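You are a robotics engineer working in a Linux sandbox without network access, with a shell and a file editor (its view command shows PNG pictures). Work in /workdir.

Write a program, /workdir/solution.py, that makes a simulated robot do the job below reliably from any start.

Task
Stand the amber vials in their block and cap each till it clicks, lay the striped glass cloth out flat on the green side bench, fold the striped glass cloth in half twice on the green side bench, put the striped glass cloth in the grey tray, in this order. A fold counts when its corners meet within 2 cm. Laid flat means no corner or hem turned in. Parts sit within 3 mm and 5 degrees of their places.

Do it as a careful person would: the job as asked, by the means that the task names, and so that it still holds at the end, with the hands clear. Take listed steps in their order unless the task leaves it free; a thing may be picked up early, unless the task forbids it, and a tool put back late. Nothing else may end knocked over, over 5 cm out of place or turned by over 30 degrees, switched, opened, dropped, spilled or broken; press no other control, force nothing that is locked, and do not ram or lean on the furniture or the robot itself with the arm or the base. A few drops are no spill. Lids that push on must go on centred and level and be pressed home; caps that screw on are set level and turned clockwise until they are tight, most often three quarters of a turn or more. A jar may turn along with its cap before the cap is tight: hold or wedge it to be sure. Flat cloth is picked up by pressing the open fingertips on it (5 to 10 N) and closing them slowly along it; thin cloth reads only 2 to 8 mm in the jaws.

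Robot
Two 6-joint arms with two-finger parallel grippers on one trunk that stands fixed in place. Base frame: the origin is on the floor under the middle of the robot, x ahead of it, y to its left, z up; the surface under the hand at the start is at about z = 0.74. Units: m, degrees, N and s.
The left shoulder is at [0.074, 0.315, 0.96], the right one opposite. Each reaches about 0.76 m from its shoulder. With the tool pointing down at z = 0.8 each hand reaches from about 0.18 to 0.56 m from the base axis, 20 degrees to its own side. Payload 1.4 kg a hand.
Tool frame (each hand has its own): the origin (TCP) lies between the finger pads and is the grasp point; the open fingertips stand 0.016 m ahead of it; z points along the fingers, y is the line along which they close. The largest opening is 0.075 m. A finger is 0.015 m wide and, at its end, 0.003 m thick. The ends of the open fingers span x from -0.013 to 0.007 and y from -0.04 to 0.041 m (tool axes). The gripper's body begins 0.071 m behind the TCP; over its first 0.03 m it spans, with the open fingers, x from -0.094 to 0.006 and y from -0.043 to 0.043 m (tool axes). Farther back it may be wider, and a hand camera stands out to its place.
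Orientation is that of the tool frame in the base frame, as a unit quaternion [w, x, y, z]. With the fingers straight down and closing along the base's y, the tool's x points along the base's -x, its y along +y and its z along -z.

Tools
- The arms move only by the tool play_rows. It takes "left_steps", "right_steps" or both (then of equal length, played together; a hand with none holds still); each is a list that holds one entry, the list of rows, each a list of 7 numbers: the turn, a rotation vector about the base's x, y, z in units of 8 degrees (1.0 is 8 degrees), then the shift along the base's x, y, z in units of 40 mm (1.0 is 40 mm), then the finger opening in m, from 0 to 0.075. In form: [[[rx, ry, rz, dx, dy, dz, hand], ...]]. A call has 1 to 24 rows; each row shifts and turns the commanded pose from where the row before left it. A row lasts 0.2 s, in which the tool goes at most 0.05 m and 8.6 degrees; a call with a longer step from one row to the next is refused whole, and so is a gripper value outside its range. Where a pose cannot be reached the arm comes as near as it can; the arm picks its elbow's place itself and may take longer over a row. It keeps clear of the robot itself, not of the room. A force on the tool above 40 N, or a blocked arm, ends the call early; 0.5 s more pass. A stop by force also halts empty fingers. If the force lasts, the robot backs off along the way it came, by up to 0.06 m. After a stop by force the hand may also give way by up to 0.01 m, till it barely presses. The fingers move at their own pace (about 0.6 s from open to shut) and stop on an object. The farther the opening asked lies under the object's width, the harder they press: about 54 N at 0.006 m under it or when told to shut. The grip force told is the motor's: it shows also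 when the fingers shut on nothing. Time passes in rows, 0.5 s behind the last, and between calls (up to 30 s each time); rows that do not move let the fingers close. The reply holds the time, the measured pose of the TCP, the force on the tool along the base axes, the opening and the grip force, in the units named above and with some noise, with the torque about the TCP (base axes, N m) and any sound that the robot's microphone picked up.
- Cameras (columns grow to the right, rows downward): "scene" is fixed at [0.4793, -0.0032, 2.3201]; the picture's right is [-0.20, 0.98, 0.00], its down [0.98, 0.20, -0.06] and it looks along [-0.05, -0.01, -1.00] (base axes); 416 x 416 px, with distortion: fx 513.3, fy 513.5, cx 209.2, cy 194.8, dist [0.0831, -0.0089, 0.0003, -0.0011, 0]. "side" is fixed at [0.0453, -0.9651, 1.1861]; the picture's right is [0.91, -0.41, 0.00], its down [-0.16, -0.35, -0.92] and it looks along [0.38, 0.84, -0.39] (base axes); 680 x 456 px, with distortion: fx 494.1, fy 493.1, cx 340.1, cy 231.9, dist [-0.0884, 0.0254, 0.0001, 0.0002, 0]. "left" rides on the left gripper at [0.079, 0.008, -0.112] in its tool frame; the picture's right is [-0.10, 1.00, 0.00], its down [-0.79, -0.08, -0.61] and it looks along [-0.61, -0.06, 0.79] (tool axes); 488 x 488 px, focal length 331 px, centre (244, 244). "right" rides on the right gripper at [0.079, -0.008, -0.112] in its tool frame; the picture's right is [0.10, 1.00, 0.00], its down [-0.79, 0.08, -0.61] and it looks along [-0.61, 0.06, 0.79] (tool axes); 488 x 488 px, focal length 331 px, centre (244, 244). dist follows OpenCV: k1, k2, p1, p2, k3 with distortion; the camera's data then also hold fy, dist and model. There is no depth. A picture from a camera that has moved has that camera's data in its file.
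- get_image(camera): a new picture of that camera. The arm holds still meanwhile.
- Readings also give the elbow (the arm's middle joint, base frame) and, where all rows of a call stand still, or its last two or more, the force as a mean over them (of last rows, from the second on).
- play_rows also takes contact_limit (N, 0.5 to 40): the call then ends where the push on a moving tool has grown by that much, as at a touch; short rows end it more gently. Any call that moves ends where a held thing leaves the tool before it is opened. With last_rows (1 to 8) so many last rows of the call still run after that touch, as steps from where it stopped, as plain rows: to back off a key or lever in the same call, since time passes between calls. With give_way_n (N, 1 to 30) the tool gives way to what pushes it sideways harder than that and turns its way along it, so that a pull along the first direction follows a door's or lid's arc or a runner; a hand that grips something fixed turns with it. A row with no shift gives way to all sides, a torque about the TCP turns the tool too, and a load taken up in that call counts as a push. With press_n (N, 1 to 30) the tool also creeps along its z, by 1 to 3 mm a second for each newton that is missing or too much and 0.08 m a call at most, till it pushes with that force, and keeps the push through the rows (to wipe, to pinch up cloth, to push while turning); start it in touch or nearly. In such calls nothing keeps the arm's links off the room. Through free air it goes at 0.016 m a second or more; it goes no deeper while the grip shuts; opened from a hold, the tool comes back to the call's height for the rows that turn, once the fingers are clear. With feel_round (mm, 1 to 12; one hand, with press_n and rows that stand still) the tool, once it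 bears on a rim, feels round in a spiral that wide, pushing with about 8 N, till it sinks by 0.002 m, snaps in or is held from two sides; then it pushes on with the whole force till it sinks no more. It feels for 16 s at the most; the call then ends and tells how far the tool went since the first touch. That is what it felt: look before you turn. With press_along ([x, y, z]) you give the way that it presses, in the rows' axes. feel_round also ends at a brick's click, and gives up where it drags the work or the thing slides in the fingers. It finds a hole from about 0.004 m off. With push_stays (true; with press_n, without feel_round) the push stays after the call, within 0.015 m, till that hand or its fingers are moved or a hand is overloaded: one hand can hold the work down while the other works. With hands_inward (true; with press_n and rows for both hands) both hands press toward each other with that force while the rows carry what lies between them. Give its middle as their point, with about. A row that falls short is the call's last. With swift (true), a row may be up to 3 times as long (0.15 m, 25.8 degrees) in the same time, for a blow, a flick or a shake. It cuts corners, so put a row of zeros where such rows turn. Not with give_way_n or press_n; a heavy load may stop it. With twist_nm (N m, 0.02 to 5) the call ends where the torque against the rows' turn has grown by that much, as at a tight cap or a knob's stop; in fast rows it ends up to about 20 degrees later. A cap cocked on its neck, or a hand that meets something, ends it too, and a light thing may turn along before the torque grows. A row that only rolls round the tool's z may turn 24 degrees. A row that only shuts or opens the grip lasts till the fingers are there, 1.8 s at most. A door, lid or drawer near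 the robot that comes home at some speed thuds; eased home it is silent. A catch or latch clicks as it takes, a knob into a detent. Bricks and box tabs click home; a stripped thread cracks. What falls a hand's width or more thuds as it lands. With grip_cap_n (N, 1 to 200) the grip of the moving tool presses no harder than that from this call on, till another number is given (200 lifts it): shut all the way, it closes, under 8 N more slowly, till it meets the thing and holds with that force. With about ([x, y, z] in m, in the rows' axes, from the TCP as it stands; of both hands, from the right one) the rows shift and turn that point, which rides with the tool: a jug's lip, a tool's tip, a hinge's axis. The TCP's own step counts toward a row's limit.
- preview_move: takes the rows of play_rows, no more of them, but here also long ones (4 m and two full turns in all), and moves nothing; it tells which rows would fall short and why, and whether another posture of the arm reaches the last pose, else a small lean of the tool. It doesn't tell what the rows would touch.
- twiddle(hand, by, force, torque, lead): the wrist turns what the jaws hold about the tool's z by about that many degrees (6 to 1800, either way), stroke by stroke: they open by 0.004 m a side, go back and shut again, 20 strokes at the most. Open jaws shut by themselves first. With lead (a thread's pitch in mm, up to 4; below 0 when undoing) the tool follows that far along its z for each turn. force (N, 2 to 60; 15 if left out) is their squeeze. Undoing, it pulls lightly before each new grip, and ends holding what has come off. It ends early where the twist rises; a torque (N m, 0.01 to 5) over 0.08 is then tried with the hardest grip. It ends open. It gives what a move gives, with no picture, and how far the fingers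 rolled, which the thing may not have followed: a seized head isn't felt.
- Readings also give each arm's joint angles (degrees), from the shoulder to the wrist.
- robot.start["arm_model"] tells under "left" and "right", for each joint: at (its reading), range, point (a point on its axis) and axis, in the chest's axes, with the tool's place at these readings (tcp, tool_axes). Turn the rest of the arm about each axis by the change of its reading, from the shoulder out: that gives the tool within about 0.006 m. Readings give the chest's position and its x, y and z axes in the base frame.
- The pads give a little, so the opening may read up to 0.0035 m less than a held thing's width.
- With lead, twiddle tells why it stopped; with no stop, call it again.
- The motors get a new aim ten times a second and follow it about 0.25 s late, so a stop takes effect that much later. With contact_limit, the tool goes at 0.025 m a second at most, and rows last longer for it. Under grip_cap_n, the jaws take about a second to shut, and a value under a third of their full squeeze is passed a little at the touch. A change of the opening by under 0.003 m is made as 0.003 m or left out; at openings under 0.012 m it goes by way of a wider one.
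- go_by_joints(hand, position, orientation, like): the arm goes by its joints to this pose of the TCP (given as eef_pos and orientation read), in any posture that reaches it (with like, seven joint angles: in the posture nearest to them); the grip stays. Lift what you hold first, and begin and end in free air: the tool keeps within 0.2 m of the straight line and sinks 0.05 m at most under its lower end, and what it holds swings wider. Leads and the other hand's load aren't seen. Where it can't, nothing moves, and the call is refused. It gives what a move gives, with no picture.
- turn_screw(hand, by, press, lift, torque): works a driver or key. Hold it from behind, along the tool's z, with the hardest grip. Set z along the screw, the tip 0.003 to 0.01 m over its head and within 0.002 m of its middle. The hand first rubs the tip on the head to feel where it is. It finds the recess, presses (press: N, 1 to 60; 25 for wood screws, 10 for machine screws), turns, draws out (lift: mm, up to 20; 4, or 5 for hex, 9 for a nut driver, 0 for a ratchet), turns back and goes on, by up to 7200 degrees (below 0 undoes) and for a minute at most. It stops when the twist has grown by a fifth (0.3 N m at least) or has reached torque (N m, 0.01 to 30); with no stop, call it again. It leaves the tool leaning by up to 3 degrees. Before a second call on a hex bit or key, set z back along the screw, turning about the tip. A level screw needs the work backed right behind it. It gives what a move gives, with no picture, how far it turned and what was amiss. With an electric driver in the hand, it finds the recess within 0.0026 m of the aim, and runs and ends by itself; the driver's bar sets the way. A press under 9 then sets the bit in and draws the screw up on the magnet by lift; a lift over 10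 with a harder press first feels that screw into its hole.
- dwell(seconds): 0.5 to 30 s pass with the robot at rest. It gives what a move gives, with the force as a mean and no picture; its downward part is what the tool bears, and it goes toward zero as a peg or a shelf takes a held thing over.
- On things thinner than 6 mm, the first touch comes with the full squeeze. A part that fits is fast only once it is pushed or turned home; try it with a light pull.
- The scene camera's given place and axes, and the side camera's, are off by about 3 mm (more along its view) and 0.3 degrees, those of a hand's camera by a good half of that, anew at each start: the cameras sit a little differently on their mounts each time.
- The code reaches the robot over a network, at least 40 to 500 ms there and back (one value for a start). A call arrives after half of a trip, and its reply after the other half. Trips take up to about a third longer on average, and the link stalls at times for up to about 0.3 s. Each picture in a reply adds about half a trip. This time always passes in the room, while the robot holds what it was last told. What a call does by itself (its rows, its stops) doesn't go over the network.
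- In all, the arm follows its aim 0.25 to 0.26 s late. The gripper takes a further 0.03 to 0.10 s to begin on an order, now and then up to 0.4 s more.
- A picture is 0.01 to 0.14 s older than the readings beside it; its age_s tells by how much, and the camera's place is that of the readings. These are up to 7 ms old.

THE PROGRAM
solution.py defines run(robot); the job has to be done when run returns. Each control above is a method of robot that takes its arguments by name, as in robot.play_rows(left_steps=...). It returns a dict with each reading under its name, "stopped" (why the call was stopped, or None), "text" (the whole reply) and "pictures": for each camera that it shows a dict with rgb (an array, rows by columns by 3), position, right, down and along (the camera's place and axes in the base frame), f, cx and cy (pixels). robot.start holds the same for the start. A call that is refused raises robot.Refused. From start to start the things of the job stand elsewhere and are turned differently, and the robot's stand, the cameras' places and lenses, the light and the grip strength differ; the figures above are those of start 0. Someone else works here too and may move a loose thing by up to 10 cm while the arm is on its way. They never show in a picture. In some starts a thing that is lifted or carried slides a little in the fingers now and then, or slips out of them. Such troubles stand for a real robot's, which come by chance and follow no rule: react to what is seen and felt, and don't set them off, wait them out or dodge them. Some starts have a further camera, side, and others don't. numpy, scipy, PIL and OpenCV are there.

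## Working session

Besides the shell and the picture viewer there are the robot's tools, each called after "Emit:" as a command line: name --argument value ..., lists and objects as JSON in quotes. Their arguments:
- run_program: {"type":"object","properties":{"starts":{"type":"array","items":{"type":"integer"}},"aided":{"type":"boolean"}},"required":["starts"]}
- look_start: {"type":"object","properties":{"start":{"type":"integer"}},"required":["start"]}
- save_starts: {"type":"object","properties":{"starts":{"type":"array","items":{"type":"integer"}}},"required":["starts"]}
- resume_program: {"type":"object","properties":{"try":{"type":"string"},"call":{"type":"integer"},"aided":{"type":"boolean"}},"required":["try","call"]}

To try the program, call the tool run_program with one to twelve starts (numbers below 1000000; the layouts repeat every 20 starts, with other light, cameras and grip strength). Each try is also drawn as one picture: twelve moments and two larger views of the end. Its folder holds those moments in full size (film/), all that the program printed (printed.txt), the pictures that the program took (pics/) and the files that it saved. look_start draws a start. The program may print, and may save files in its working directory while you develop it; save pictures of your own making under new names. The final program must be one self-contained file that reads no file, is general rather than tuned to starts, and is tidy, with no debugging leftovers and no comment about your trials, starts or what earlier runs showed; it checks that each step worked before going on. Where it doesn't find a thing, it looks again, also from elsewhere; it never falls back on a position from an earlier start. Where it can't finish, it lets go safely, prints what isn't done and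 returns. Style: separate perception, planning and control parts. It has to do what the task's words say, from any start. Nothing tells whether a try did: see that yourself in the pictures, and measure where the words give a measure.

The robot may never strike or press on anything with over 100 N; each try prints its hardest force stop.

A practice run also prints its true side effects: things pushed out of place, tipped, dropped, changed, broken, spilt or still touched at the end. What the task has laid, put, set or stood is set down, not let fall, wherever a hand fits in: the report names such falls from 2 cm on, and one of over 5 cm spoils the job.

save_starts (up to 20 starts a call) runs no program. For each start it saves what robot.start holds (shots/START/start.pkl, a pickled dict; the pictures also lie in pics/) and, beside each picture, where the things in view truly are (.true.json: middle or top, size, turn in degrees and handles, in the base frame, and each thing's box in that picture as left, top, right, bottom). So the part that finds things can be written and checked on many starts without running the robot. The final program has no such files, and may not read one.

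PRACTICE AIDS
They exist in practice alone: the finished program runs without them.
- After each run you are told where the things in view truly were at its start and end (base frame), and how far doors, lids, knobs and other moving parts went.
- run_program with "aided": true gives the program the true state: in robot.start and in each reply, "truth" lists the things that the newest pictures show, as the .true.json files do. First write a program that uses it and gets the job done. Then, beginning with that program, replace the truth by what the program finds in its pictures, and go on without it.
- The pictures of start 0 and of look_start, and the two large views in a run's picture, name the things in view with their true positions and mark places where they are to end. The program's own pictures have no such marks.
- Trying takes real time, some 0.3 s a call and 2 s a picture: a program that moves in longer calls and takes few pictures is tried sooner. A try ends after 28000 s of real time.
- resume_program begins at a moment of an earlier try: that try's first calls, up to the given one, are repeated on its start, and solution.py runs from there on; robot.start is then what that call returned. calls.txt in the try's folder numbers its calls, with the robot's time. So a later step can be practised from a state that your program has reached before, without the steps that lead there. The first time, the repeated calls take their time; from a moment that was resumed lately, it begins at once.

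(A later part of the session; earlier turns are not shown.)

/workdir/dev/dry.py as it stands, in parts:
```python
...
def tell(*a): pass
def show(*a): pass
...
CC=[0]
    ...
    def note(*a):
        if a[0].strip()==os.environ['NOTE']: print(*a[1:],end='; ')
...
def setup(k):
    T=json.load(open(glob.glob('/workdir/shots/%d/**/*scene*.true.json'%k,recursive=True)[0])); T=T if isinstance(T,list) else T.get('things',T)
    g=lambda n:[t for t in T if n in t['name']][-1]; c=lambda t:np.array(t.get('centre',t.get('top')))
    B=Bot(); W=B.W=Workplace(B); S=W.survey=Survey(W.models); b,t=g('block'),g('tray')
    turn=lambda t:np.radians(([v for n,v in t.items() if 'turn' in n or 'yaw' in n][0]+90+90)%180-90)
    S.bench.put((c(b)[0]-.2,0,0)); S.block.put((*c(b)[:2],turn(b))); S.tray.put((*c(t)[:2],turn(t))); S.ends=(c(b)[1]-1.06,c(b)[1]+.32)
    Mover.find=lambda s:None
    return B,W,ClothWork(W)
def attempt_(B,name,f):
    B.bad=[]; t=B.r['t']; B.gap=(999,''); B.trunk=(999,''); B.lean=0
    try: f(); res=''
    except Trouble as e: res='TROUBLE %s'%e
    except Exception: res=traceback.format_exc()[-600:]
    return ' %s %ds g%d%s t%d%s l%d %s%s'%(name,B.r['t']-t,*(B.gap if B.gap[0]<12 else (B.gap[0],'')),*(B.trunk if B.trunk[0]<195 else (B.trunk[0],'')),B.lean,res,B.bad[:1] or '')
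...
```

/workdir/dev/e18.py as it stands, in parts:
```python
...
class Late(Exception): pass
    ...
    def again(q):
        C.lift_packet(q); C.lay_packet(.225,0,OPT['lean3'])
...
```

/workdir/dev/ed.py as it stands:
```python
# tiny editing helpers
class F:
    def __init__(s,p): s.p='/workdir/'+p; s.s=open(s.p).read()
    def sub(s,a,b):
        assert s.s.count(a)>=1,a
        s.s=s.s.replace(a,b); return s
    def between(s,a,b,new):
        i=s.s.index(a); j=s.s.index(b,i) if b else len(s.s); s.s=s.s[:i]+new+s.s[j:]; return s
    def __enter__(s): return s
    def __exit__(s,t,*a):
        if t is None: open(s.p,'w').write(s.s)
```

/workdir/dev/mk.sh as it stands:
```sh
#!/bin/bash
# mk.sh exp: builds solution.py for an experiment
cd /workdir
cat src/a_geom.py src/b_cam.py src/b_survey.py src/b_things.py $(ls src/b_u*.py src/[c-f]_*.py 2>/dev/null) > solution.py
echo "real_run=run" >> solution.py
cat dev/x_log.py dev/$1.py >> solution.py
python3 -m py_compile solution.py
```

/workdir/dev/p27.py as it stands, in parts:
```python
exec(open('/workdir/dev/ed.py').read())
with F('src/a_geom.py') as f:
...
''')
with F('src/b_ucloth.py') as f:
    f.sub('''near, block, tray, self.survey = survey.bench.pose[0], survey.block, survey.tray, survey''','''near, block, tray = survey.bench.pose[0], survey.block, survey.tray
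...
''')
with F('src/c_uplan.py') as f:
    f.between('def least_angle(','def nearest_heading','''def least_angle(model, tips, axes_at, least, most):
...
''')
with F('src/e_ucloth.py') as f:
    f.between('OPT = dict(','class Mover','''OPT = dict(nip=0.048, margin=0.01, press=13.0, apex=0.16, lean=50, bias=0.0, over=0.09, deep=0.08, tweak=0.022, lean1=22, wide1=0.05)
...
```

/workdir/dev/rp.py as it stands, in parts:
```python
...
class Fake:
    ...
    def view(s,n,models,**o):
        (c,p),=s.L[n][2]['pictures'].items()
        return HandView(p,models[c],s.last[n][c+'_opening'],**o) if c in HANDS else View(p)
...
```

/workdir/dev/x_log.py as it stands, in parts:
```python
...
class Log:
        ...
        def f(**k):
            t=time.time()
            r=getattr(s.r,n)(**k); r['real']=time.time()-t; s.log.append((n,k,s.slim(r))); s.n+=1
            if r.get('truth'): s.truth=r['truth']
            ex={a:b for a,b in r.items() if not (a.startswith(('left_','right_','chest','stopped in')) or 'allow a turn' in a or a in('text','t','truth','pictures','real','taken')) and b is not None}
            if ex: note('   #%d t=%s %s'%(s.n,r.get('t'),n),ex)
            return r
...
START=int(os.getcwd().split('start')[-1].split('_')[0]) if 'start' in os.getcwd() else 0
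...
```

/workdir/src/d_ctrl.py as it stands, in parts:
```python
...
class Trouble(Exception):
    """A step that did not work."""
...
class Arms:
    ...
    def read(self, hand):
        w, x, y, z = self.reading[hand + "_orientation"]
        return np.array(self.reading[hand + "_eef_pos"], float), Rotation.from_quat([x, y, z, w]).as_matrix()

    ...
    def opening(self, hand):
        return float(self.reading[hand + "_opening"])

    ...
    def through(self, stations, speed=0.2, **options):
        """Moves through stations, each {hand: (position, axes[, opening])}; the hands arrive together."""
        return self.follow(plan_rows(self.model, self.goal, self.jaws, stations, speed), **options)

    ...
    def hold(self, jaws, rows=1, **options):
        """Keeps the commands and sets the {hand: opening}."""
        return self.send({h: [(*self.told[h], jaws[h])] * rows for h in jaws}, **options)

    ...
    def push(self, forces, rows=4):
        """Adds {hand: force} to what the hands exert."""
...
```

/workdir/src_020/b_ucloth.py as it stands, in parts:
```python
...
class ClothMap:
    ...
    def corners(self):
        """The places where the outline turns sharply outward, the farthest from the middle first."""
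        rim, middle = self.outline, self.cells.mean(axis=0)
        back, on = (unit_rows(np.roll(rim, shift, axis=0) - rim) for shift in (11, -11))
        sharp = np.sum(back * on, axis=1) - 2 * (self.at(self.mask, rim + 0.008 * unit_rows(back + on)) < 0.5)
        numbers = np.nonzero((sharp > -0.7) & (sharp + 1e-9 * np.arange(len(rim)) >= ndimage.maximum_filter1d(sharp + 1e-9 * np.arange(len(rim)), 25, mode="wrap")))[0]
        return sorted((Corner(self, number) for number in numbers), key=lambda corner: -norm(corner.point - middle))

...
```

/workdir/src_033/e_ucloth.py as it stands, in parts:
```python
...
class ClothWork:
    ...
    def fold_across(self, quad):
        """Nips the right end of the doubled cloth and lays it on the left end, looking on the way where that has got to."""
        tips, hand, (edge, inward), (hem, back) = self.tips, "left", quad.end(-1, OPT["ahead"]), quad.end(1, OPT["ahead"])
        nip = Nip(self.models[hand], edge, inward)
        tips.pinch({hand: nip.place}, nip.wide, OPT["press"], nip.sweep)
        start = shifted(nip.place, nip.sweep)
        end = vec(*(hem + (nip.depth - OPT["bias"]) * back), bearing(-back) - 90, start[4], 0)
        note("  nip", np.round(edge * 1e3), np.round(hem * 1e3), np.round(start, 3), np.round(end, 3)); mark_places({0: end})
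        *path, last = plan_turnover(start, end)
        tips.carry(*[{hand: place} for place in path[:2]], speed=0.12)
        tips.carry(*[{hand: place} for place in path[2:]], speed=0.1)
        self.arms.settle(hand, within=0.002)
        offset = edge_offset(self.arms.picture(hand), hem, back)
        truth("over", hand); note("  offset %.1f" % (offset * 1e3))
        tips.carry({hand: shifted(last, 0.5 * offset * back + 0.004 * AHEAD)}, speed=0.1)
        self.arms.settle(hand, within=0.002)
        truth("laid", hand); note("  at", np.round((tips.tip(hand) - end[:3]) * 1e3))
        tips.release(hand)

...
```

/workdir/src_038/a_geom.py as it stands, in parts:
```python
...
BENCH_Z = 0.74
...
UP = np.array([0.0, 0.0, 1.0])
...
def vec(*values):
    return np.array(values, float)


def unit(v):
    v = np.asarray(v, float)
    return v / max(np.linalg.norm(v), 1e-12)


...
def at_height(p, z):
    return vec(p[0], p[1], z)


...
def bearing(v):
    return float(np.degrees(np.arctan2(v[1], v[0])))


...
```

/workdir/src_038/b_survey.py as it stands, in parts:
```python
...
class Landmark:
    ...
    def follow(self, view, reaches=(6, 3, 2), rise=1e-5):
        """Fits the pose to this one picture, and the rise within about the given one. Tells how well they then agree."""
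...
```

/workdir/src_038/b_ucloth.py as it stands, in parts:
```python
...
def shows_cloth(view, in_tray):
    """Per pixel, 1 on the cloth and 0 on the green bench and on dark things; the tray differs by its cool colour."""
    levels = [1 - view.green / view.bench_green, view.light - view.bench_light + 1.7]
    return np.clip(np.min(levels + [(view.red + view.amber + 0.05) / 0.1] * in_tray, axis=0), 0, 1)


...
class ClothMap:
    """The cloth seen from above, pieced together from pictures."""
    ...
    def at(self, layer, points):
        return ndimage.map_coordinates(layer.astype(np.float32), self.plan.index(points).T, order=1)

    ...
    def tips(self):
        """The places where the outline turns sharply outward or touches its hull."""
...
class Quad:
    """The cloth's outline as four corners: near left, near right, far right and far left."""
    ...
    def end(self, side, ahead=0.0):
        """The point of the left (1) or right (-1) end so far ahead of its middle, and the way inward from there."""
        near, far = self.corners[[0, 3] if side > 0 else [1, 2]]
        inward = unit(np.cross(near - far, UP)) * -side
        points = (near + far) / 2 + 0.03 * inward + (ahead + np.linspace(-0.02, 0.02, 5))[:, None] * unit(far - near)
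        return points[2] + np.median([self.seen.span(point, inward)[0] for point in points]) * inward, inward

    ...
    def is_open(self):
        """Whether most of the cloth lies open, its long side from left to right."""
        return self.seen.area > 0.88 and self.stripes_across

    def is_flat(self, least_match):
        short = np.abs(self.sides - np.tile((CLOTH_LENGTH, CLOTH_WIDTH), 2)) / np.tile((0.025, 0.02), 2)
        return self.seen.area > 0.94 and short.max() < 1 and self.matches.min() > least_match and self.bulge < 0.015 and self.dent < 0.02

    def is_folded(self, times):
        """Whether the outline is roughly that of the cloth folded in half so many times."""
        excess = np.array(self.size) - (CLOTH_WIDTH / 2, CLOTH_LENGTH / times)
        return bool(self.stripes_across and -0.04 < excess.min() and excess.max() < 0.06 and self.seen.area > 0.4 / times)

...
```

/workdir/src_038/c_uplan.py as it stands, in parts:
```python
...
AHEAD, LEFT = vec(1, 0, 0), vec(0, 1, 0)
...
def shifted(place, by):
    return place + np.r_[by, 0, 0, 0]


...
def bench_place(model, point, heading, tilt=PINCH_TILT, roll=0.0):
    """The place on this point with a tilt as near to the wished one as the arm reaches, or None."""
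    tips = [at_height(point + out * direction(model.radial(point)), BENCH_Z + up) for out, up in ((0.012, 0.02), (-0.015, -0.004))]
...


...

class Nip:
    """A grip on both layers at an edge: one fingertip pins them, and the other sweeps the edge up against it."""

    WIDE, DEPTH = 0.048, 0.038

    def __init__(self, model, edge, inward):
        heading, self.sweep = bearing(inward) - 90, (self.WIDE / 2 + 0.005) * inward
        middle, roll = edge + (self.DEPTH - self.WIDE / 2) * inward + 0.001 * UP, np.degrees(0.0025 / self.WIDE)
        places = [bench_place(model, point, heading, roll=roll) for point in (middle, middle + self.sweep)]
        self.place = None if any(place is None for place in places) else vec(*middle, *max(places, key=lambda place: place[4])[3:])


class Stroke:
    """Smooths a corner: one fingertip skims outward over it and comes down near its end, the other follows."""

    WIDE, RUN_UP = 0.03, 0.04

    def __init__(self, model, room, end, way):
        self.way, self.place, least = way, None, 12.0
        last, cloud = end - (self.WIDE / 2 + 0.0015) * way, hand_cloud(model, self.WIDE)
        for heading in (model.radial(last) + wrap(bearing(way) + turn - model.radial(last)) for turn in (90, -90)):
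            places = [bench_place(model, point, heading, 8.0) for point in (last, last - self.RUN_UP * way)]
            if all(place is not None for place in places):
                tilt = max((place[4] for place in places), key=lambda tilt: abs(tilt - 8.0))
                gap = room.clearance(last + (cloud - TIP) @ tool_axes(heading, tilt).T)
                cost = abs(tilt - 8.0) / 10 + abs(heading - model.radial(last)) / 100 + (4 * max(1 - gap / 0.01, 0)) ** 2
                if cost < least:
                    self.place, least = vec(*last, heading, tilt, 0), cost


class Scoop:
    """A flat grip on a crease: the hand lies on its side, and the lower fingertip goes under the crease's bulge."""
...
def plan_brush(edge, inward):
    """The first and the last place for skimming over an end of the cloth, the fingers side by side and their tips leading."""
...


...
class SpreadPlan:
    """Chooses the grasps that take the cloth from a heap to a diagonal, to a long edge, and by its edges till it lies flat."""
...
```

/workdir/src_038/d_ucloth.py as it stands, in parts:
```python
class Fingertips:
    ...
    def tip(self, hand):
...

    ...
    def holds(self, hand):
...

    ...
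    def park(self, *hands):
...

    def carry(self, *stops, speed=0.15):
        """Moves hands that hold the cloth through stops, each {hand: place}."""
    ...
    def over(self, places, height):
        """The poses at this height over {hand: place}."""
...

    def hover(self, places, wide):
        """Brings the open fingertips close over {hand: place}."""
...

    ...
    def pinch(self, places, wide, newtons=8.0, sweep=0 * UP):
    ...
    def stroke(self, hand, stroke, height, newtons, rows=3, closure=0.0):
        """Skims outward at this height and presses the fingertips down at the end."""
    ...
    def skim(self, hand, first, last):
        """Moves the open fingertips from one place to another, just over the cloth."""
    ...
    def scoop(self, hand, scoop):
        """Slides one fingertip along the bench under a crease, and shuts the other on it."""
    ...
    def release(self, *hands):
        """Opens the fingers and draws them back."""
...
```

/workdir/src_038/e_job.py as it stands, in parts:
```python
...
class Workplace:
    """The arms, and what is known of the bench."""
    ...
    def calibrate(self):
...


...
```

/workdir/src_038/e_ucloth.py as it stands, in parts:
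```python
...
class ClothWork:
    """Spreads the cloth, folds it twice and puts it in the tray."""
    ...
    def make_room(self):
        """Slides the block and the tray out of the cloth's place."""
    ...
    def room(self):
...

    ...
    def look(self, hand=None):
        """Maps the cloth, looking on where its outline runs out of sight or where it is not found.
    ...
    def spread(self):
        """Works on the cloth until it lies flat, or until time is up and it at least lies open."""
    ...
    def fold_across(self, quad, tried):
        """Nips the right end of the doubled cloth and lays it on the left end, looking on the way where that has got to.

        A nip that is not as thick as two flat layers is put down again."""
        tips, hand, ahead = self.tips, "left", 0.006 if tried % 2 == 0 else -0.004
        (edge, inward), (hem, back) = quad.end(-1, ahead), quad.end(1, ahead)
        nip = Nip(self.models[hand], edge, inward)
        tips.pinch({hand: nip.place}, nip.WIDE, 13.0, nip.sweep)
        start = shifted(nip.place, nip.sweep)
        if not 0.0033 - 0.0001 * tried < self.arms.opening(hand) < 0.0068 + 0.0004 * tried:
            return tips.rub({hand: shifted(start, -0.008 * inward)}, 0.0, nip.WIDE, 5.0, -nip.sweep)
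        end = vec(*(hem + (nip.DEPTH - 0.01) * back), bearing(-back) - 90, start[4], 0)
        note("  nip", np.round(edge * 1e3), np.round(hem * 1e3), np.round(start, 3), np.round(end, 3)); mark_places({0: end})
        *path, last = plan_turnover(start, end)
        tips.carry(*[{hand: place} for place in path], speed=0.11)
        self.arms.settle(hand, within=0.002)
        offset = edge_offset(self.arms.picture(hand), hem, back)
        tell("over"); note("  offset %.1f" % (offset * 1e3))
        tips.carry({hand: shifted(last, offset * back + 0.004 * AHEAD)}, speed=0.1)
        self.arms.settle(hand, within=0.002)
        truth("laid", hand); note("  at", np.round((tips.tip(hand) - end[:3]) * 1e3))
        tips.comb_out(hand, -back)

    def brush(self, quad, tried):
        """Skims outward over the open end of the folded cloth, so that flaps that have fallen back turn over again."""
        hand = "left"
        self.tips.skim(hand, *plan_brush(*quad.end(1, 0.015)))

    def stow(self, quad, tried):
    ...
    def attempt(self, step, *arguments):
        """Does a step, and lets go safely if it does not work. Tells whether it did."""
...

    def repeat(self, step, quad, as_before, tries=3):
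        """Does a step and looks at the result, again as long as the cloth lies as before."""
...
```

View /workdir/dev/m0.png

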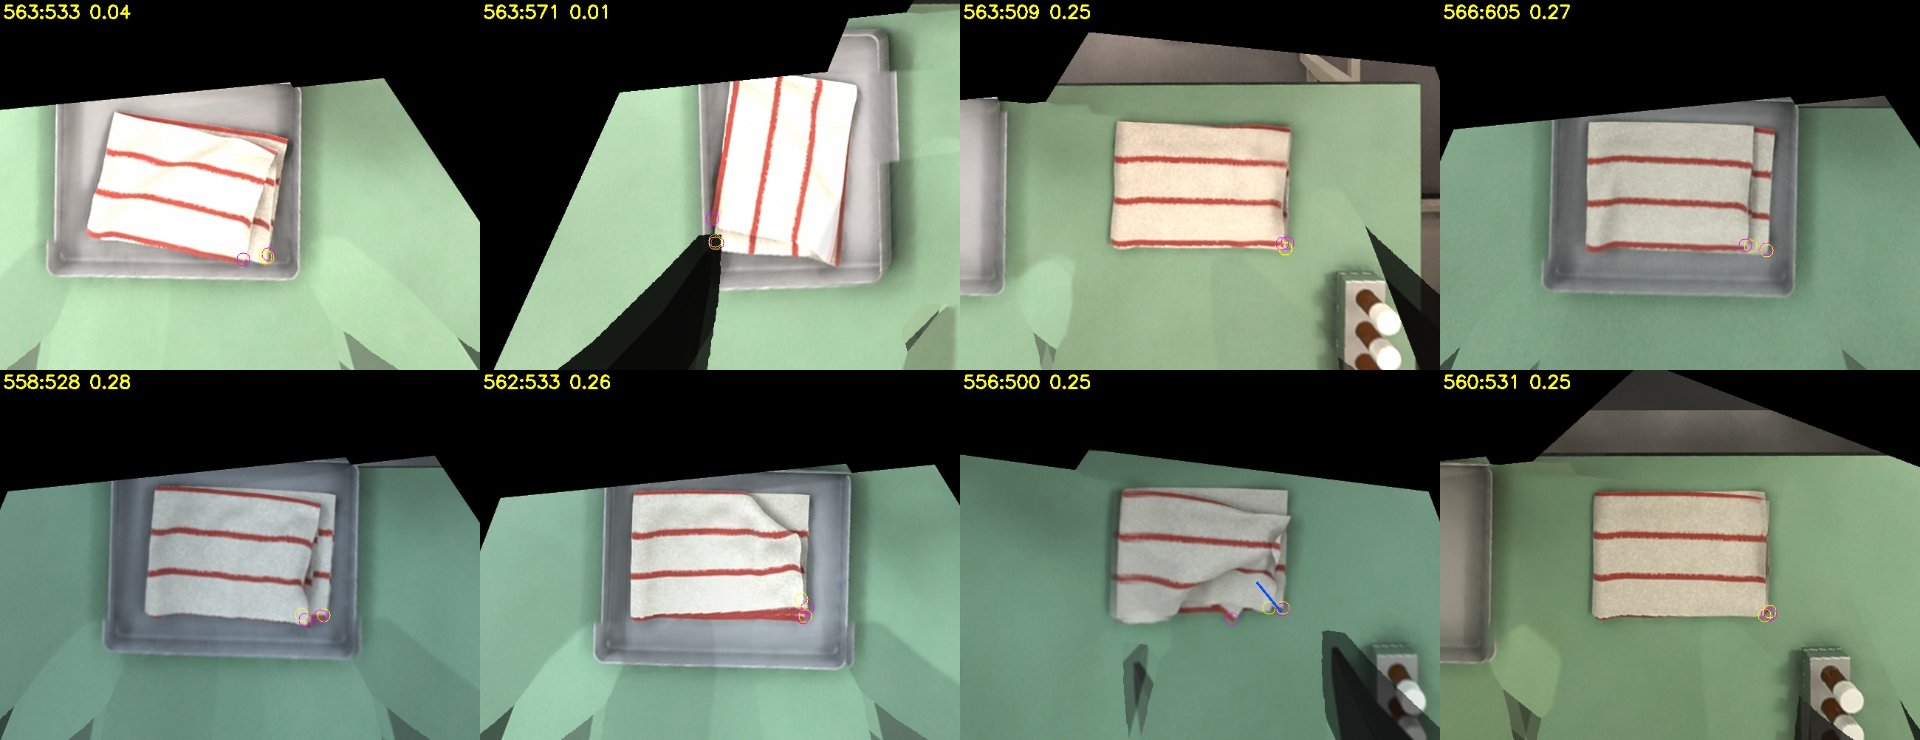

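```bash
cd /workdir; sed -n '/^def go/,$p' dev/e31.py | head -14; grep -n "TRAY_SIZE\b.*=\|TRAY_TOP.*=" src/b_survey.py src/b_things.py | head -3; cat > /tmp/ed4.py <<'EOF'
exec(open('/workdir/dev/ed.py').read())
with F('src/b_ucloth.py') as f:
    f.sub('''    """Per pixel, 1 on the cloth and 0 on the green bench and on dark things; the tray differs by its cool colour."""
    levels = [1 - view.green / view.bench_green, view.light - view.bench_light + 1.7]
    return np.clip(np.min(levels + [(view.red + view.amber + 0.05) / 0.1] * in_tray, axis=0), 0, 1)
''','''    """Per pixel, 1 on the cloth and 0 on the green bench and on dark things; the tray is cooler in colour, and never as bright."""
    levels = [1 - view.green / view.bench_green, view.light - view.bench_light + 1.7]
    if in_tray:
        levels.append(np.maximum((view.red + view.amber + 0.05) / 0.1, (view.rgb.min(axis=2) - 235.0) / 14))
    return np.clip(np.min(levels, axis=0), 0, 1)
''')
with F('src/c_uplan.py') as f:
    f.between("class Nip:","class Stroke:",'''class Nip:
    """A grip on all layers at an edge: one fingertip pins them at this depth, and the other sweeps the edge up against it."""

    def __init__(self, model, edge, inward, depth, thickness):
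        self.depth, self.wide = depth, depth + 0.01
        heading, self.sweep = bearing(inward) - 90, (self.wide / 2 + 0.005) * inward
        middle, roll = edge + (depth - self.wide / 2) * inward + 0.4 * thickness * UP, np.degrees(thickness / self.wide)
        places = [bench_place(model, point, heading, roll=roll) for point in (middle, middle + self.sweep)]
        self.place = None if any(place is None for place in places) else vec(*middle, *max(places, key=lambda place: place[4])[3:])


''')
with F('src/e_ucloth.py') as f:
    f.sub("Nip(self.models[hand], edge, inward)","Nip(self.models[hand], edge, inward, 0.038, 0.0025)").sub("nip.WIDE","nip.wide").sub("(nip.DEPTH - 0.01) * back","(nip.depth - 0.019) * back")
    f.sub('''        """Skims outward over the open end of the folded cloth, so that flaps that have fallen back turn over again."""
        hand = "left"
        self.tips.skim(hand, *plan_brush(*quad.end(1, 0.015)))
''','''        """Skims outward over the open end of the folded cloth, so that flaps turn over again, and pats its free corners down."""
        hand, outward = "left", unit(quad.ahead + quad.left)
        for ahead in (0.015, 0.03):
            self.tips.skim(hand, *plan_brush(*quad.end(1, ahead)))
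        pat = Stroke(self.models[hand], self.room(), quad.corners[3] - 0.008 * outward, outward)
        if pat.place is not None:
            self.tips.stroke(hand, pat, 0.014, 5, 1)
''')
EOF
python3 /tmp/ed4.py
cat > dev/e39.py <<'EOF'
import traceback
class Late(BaseException): pass
def now(): return [l[2]['t'] for l in _R[0].log if l[2].get('t') is not None][-1]
def real(): return time.time()-_R[0].t0
def vary(tag,g):
    if real()>(1000 if tag in ('cycle','hang') else 1200 if tag in('edge','flip','iron','fold_lengthwise') else 1450 if tag=='fold_across' else 1560): raise Late()
    if tag=='cycle': return note('CYCLE',now())
    if tag=='trial': return note('STOW',g)
    if tag in ('fold_lengthwise','fold_across','brush','stow'): return note({'fold_across':'FOLD 2','brush':'BRUSH','stow':'STOW'}.get(tag,'FOLD 1'))
    if tag=='iron': return note('IRON',g)
    note('V',tag,dict(side=int(g.side),merit=round(float(g.merit),1),m=[round(float(t.match),2) for t in g.tips.values()]))
def tell_quad(q): note('Q %.2f'%q.seen.area,np.round(q.sides*1e3),np.round(q.matches,2),'%.0f %.0f'%(q.bulge*1e3,q.dent*1e3),'flat' if q.is_flat(.8) else '')
def truth(tag,cam=None): tell(tag)
_done=SpreadPlan.is_done
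def is_done(self,quad):
    _done(self,quad); return quad.is_flat(.3) or quad.is_open() and self.open_looks>1
SpreadPlan.is_done=is_done
def scoop2(self,hand,edge,inward,model):
    Scoop.UNDER,Scoop.RUN_UP=.025,.037; scoop=Scoop(model,edge,inward)
    arms,place,wide=self.arms,scoop.place,scoop.WIDE
    before={hand:shifted(place,-scoop.RUN_UP*inward)}
    self.hover(before,wide); self.through([self.over(before,0.001)],0.04); arms.push({hand:-3*UP},rows=2)
    dz=self.tip(hand)[2]-place[2]+.002; note('  dz %.1f'%(dz*1e3))
    self.through([self.over(before,dz)],0.04); self.through([self.over({hand:place},dz)],0.04); note('  under',np.round((self.tip(hand)-place[:3])*1e3))
    p,R=arms.goal[hand]
    st=arms.follow({hand:[(p-s*scoop.half+max(2*s-1,0)*(.008*inward+.001*UP),R,(1-s)*wide) for s in (.15,.3,.45,.6,.75,.9,1,1,1,1)]})
    if st: arms.hold({hand:0.0},rows=4)
    self.through([self.over({hand:shifted(place,-scoop.half)},0.02)],0.06); self.angles[hand]=place[3:]; note('  lifted',arms.opening(hand))
    if not self.holds(hand): raise Trouble('miss')
    return shifted(place,-scoop.half)
def trial(C,q,way):
    hand='right'; tips=C.tips; edge,inward=q.end(-1); tell('G0 '+way)
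    if way=='scoop': at=scoop2(tips,hand,edge,inward,C.models[hand])
    else:
        nip=Nip(C.models[hand],edge,inward,int(way[3:])/1e3,.0045); tips.pinch({hand:nip.place},nip.wide,13.,nip.sweep); at=shifted(nip.place,nip.sweep)
    tell('G1 '+way); at=vec(*at_height(at,BENCH_Z),at[3],0,45)
    tips.carry({hand:shifted(at,.065*UP-.03*inward)},{hand:shifted(at,.018*UP-.075*inward)},speed=.08); tell('G2 '+way)
    tips.release(hand)
def go(R):
    W=Workplace(R); W.calibrate(); C=ClothWork(W); C.TIME_ALLOWED=1e5; C.block.home=C.survey.block.pose
    try:
        while True:
            vary('cycle',None); C.attempt(C.make_room); q=C.spread(); C.doubled=True
            q=C.repeat(C.fold_lengthwise,q,lambda q:q.is_flat(.55))
            if not q.is_folded(1): continue
            q=C.repeat(C.fold_across,q,lambda q:q.is_folded(1),6); tell('F2')
            if q.is_folded(2): break
        vary('brush',None); C.attempt(C.brush,q,0); tell('F3'); C.tips.park('left'); ways=['nip38','scoop','nip27']; k=START//2
        for n in range(8):
            views=C.views({'right':q.centre-(.05 if n else 0)*LEFT},5); seen=ClothMap(views,C.survey); show(seen,'look',views); q=Quad(seen); tell_quad(q); tell('G3')
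            if q.corners[1][1]<-.27: break
            vary('trial',ways[(k+n)%3]); C.attempt(trial,C,q,ways[(k+n)%3])
    except Late: note('LATE',now())
EOF
cat > /tmp/d39.py <<'EOF'
import sys; sys.argv=['x']; __name__='d'
exec(open('/workdir/dev/dry.py').read())
class _L: n=0; t0=time.time()
_R=[_L]; START=1; _v,_t,_d=vary,tell_quad,SpreadPlan.is_done
exec(open('/workdir/dev/e39.py').read()); vary,tell_quad,SpreadPlan.is_done=_v,_t,_d
for k in (18,8):
    B,W,C=setup(k); CC[0]=C; C.make_room(); out=[]
    for y in (.218,-.1):
        B.poly=(C.crease+(.07,y-.1,0),.174,.237,0); views=C.views({'right':B.poly[0]},5); q=Quad(ClothMap(views,C.survey)); print(np.round(q.size,3))
        for w in ('nip38','scoop','nip27'): out.append(attempt_(B,w,lambda:trial(C,q,w)))
    B.poly=(C.crease+(.07,.118,0),.174,.237,0); C.tips.park('right'); out.append(attempt_(B,'brush',lambda:C.brush(C.look('left'),0)))
    B.poly=(C.crease+(.07,0,0),.168,.474,0); out.append(attempt_(B,'f2',lambda:C.fold_across(C.look('left'),0)))
    out.append(attempt_(B,'lookt',lambda:C.look('right')))
    print(k,'|'.join(out))
EOF
python3 /tmp/d39.py; bash dev/mk.sh e39
```

```text
def go(R):
    W=Workplace(R); W.calibrate()
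    C=ClothWork(W); C.block.home=W.survey.block.pose; C.TIME_ALLOWED=1e5; OPT['slack']=4.0; LIMIT[0]=now()+560; crashes=0
    try:
        while now()<LIMIT[0]-150:
            note('CYCLE',now())
            try: C.attempt(C.work_through)
            except Late: raise
            except Exception:
                note('CRASH',traceback.format_exc()); crashes+=1
                if crashes>3: break
                C.let_go()
            note('DONE',[int(v) for v in C.done.values()])
    except Late: pass
src/b_survey.py:9:TRAY_SIZE, TRAY_FOOT, TRAY_TOP = (0.320, 0.250), (0.3127, 0.2447), BENCH_Z + 0.030
[0.174 0.236]
[0.174 0.236]
18  nip38 18s g103 t163@:0/7 l45 | scoop 18s g350 t395 l58 | nip27 19s g277 t309 l45 | nip38 16s g383 t291 l45 | scoop 18s g528 t410 l58 | nip27 17s g424 t336 l45 | brush 43s g192 t211 l16 | f2 30s g191 t211 l84 | lookt 34s g341 t270 l58 
[0.174 0.236]
[0.174 0.236]
8  nip38 18s g88 t143@:0/7 l45 | scoop 18s g342 t375 l58 | nip27 19s g263 t289 l45 | nip38 16s g374 t269 l45 | scoop 18s g524 t410 l58 | nip27 17s g420 t317 l45 | brush 43s g176 t189@look146/view132:6/7 l16 | f2 30s g176 t189@look146/view132:6/7 l84 | lookt 27s g354 t226 l56 
```

```bash
cd /workdir; python3 - <<'EOF'
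exec(open('/workdir/dev/ed.py').read())
with F('dev/e39.py') as f:
    f.sub("C.tips.park('left'); ways=","ways=")
    f.sub("views=C.views({'right':q.centre-(.05 if n else 0)*LEFT},5);","at=q.centre-(.05 if n else 0)*LEFT; h='left' if at[1]>.1 else 'right'; n and h=='left' and C.tips.park('right'); views=C.views({h:at},5); h=='left' and C.tips.park('left');")
EOF
bash dev/mk.sh e39; cp -r src src_039
```

```text
(no output)
```

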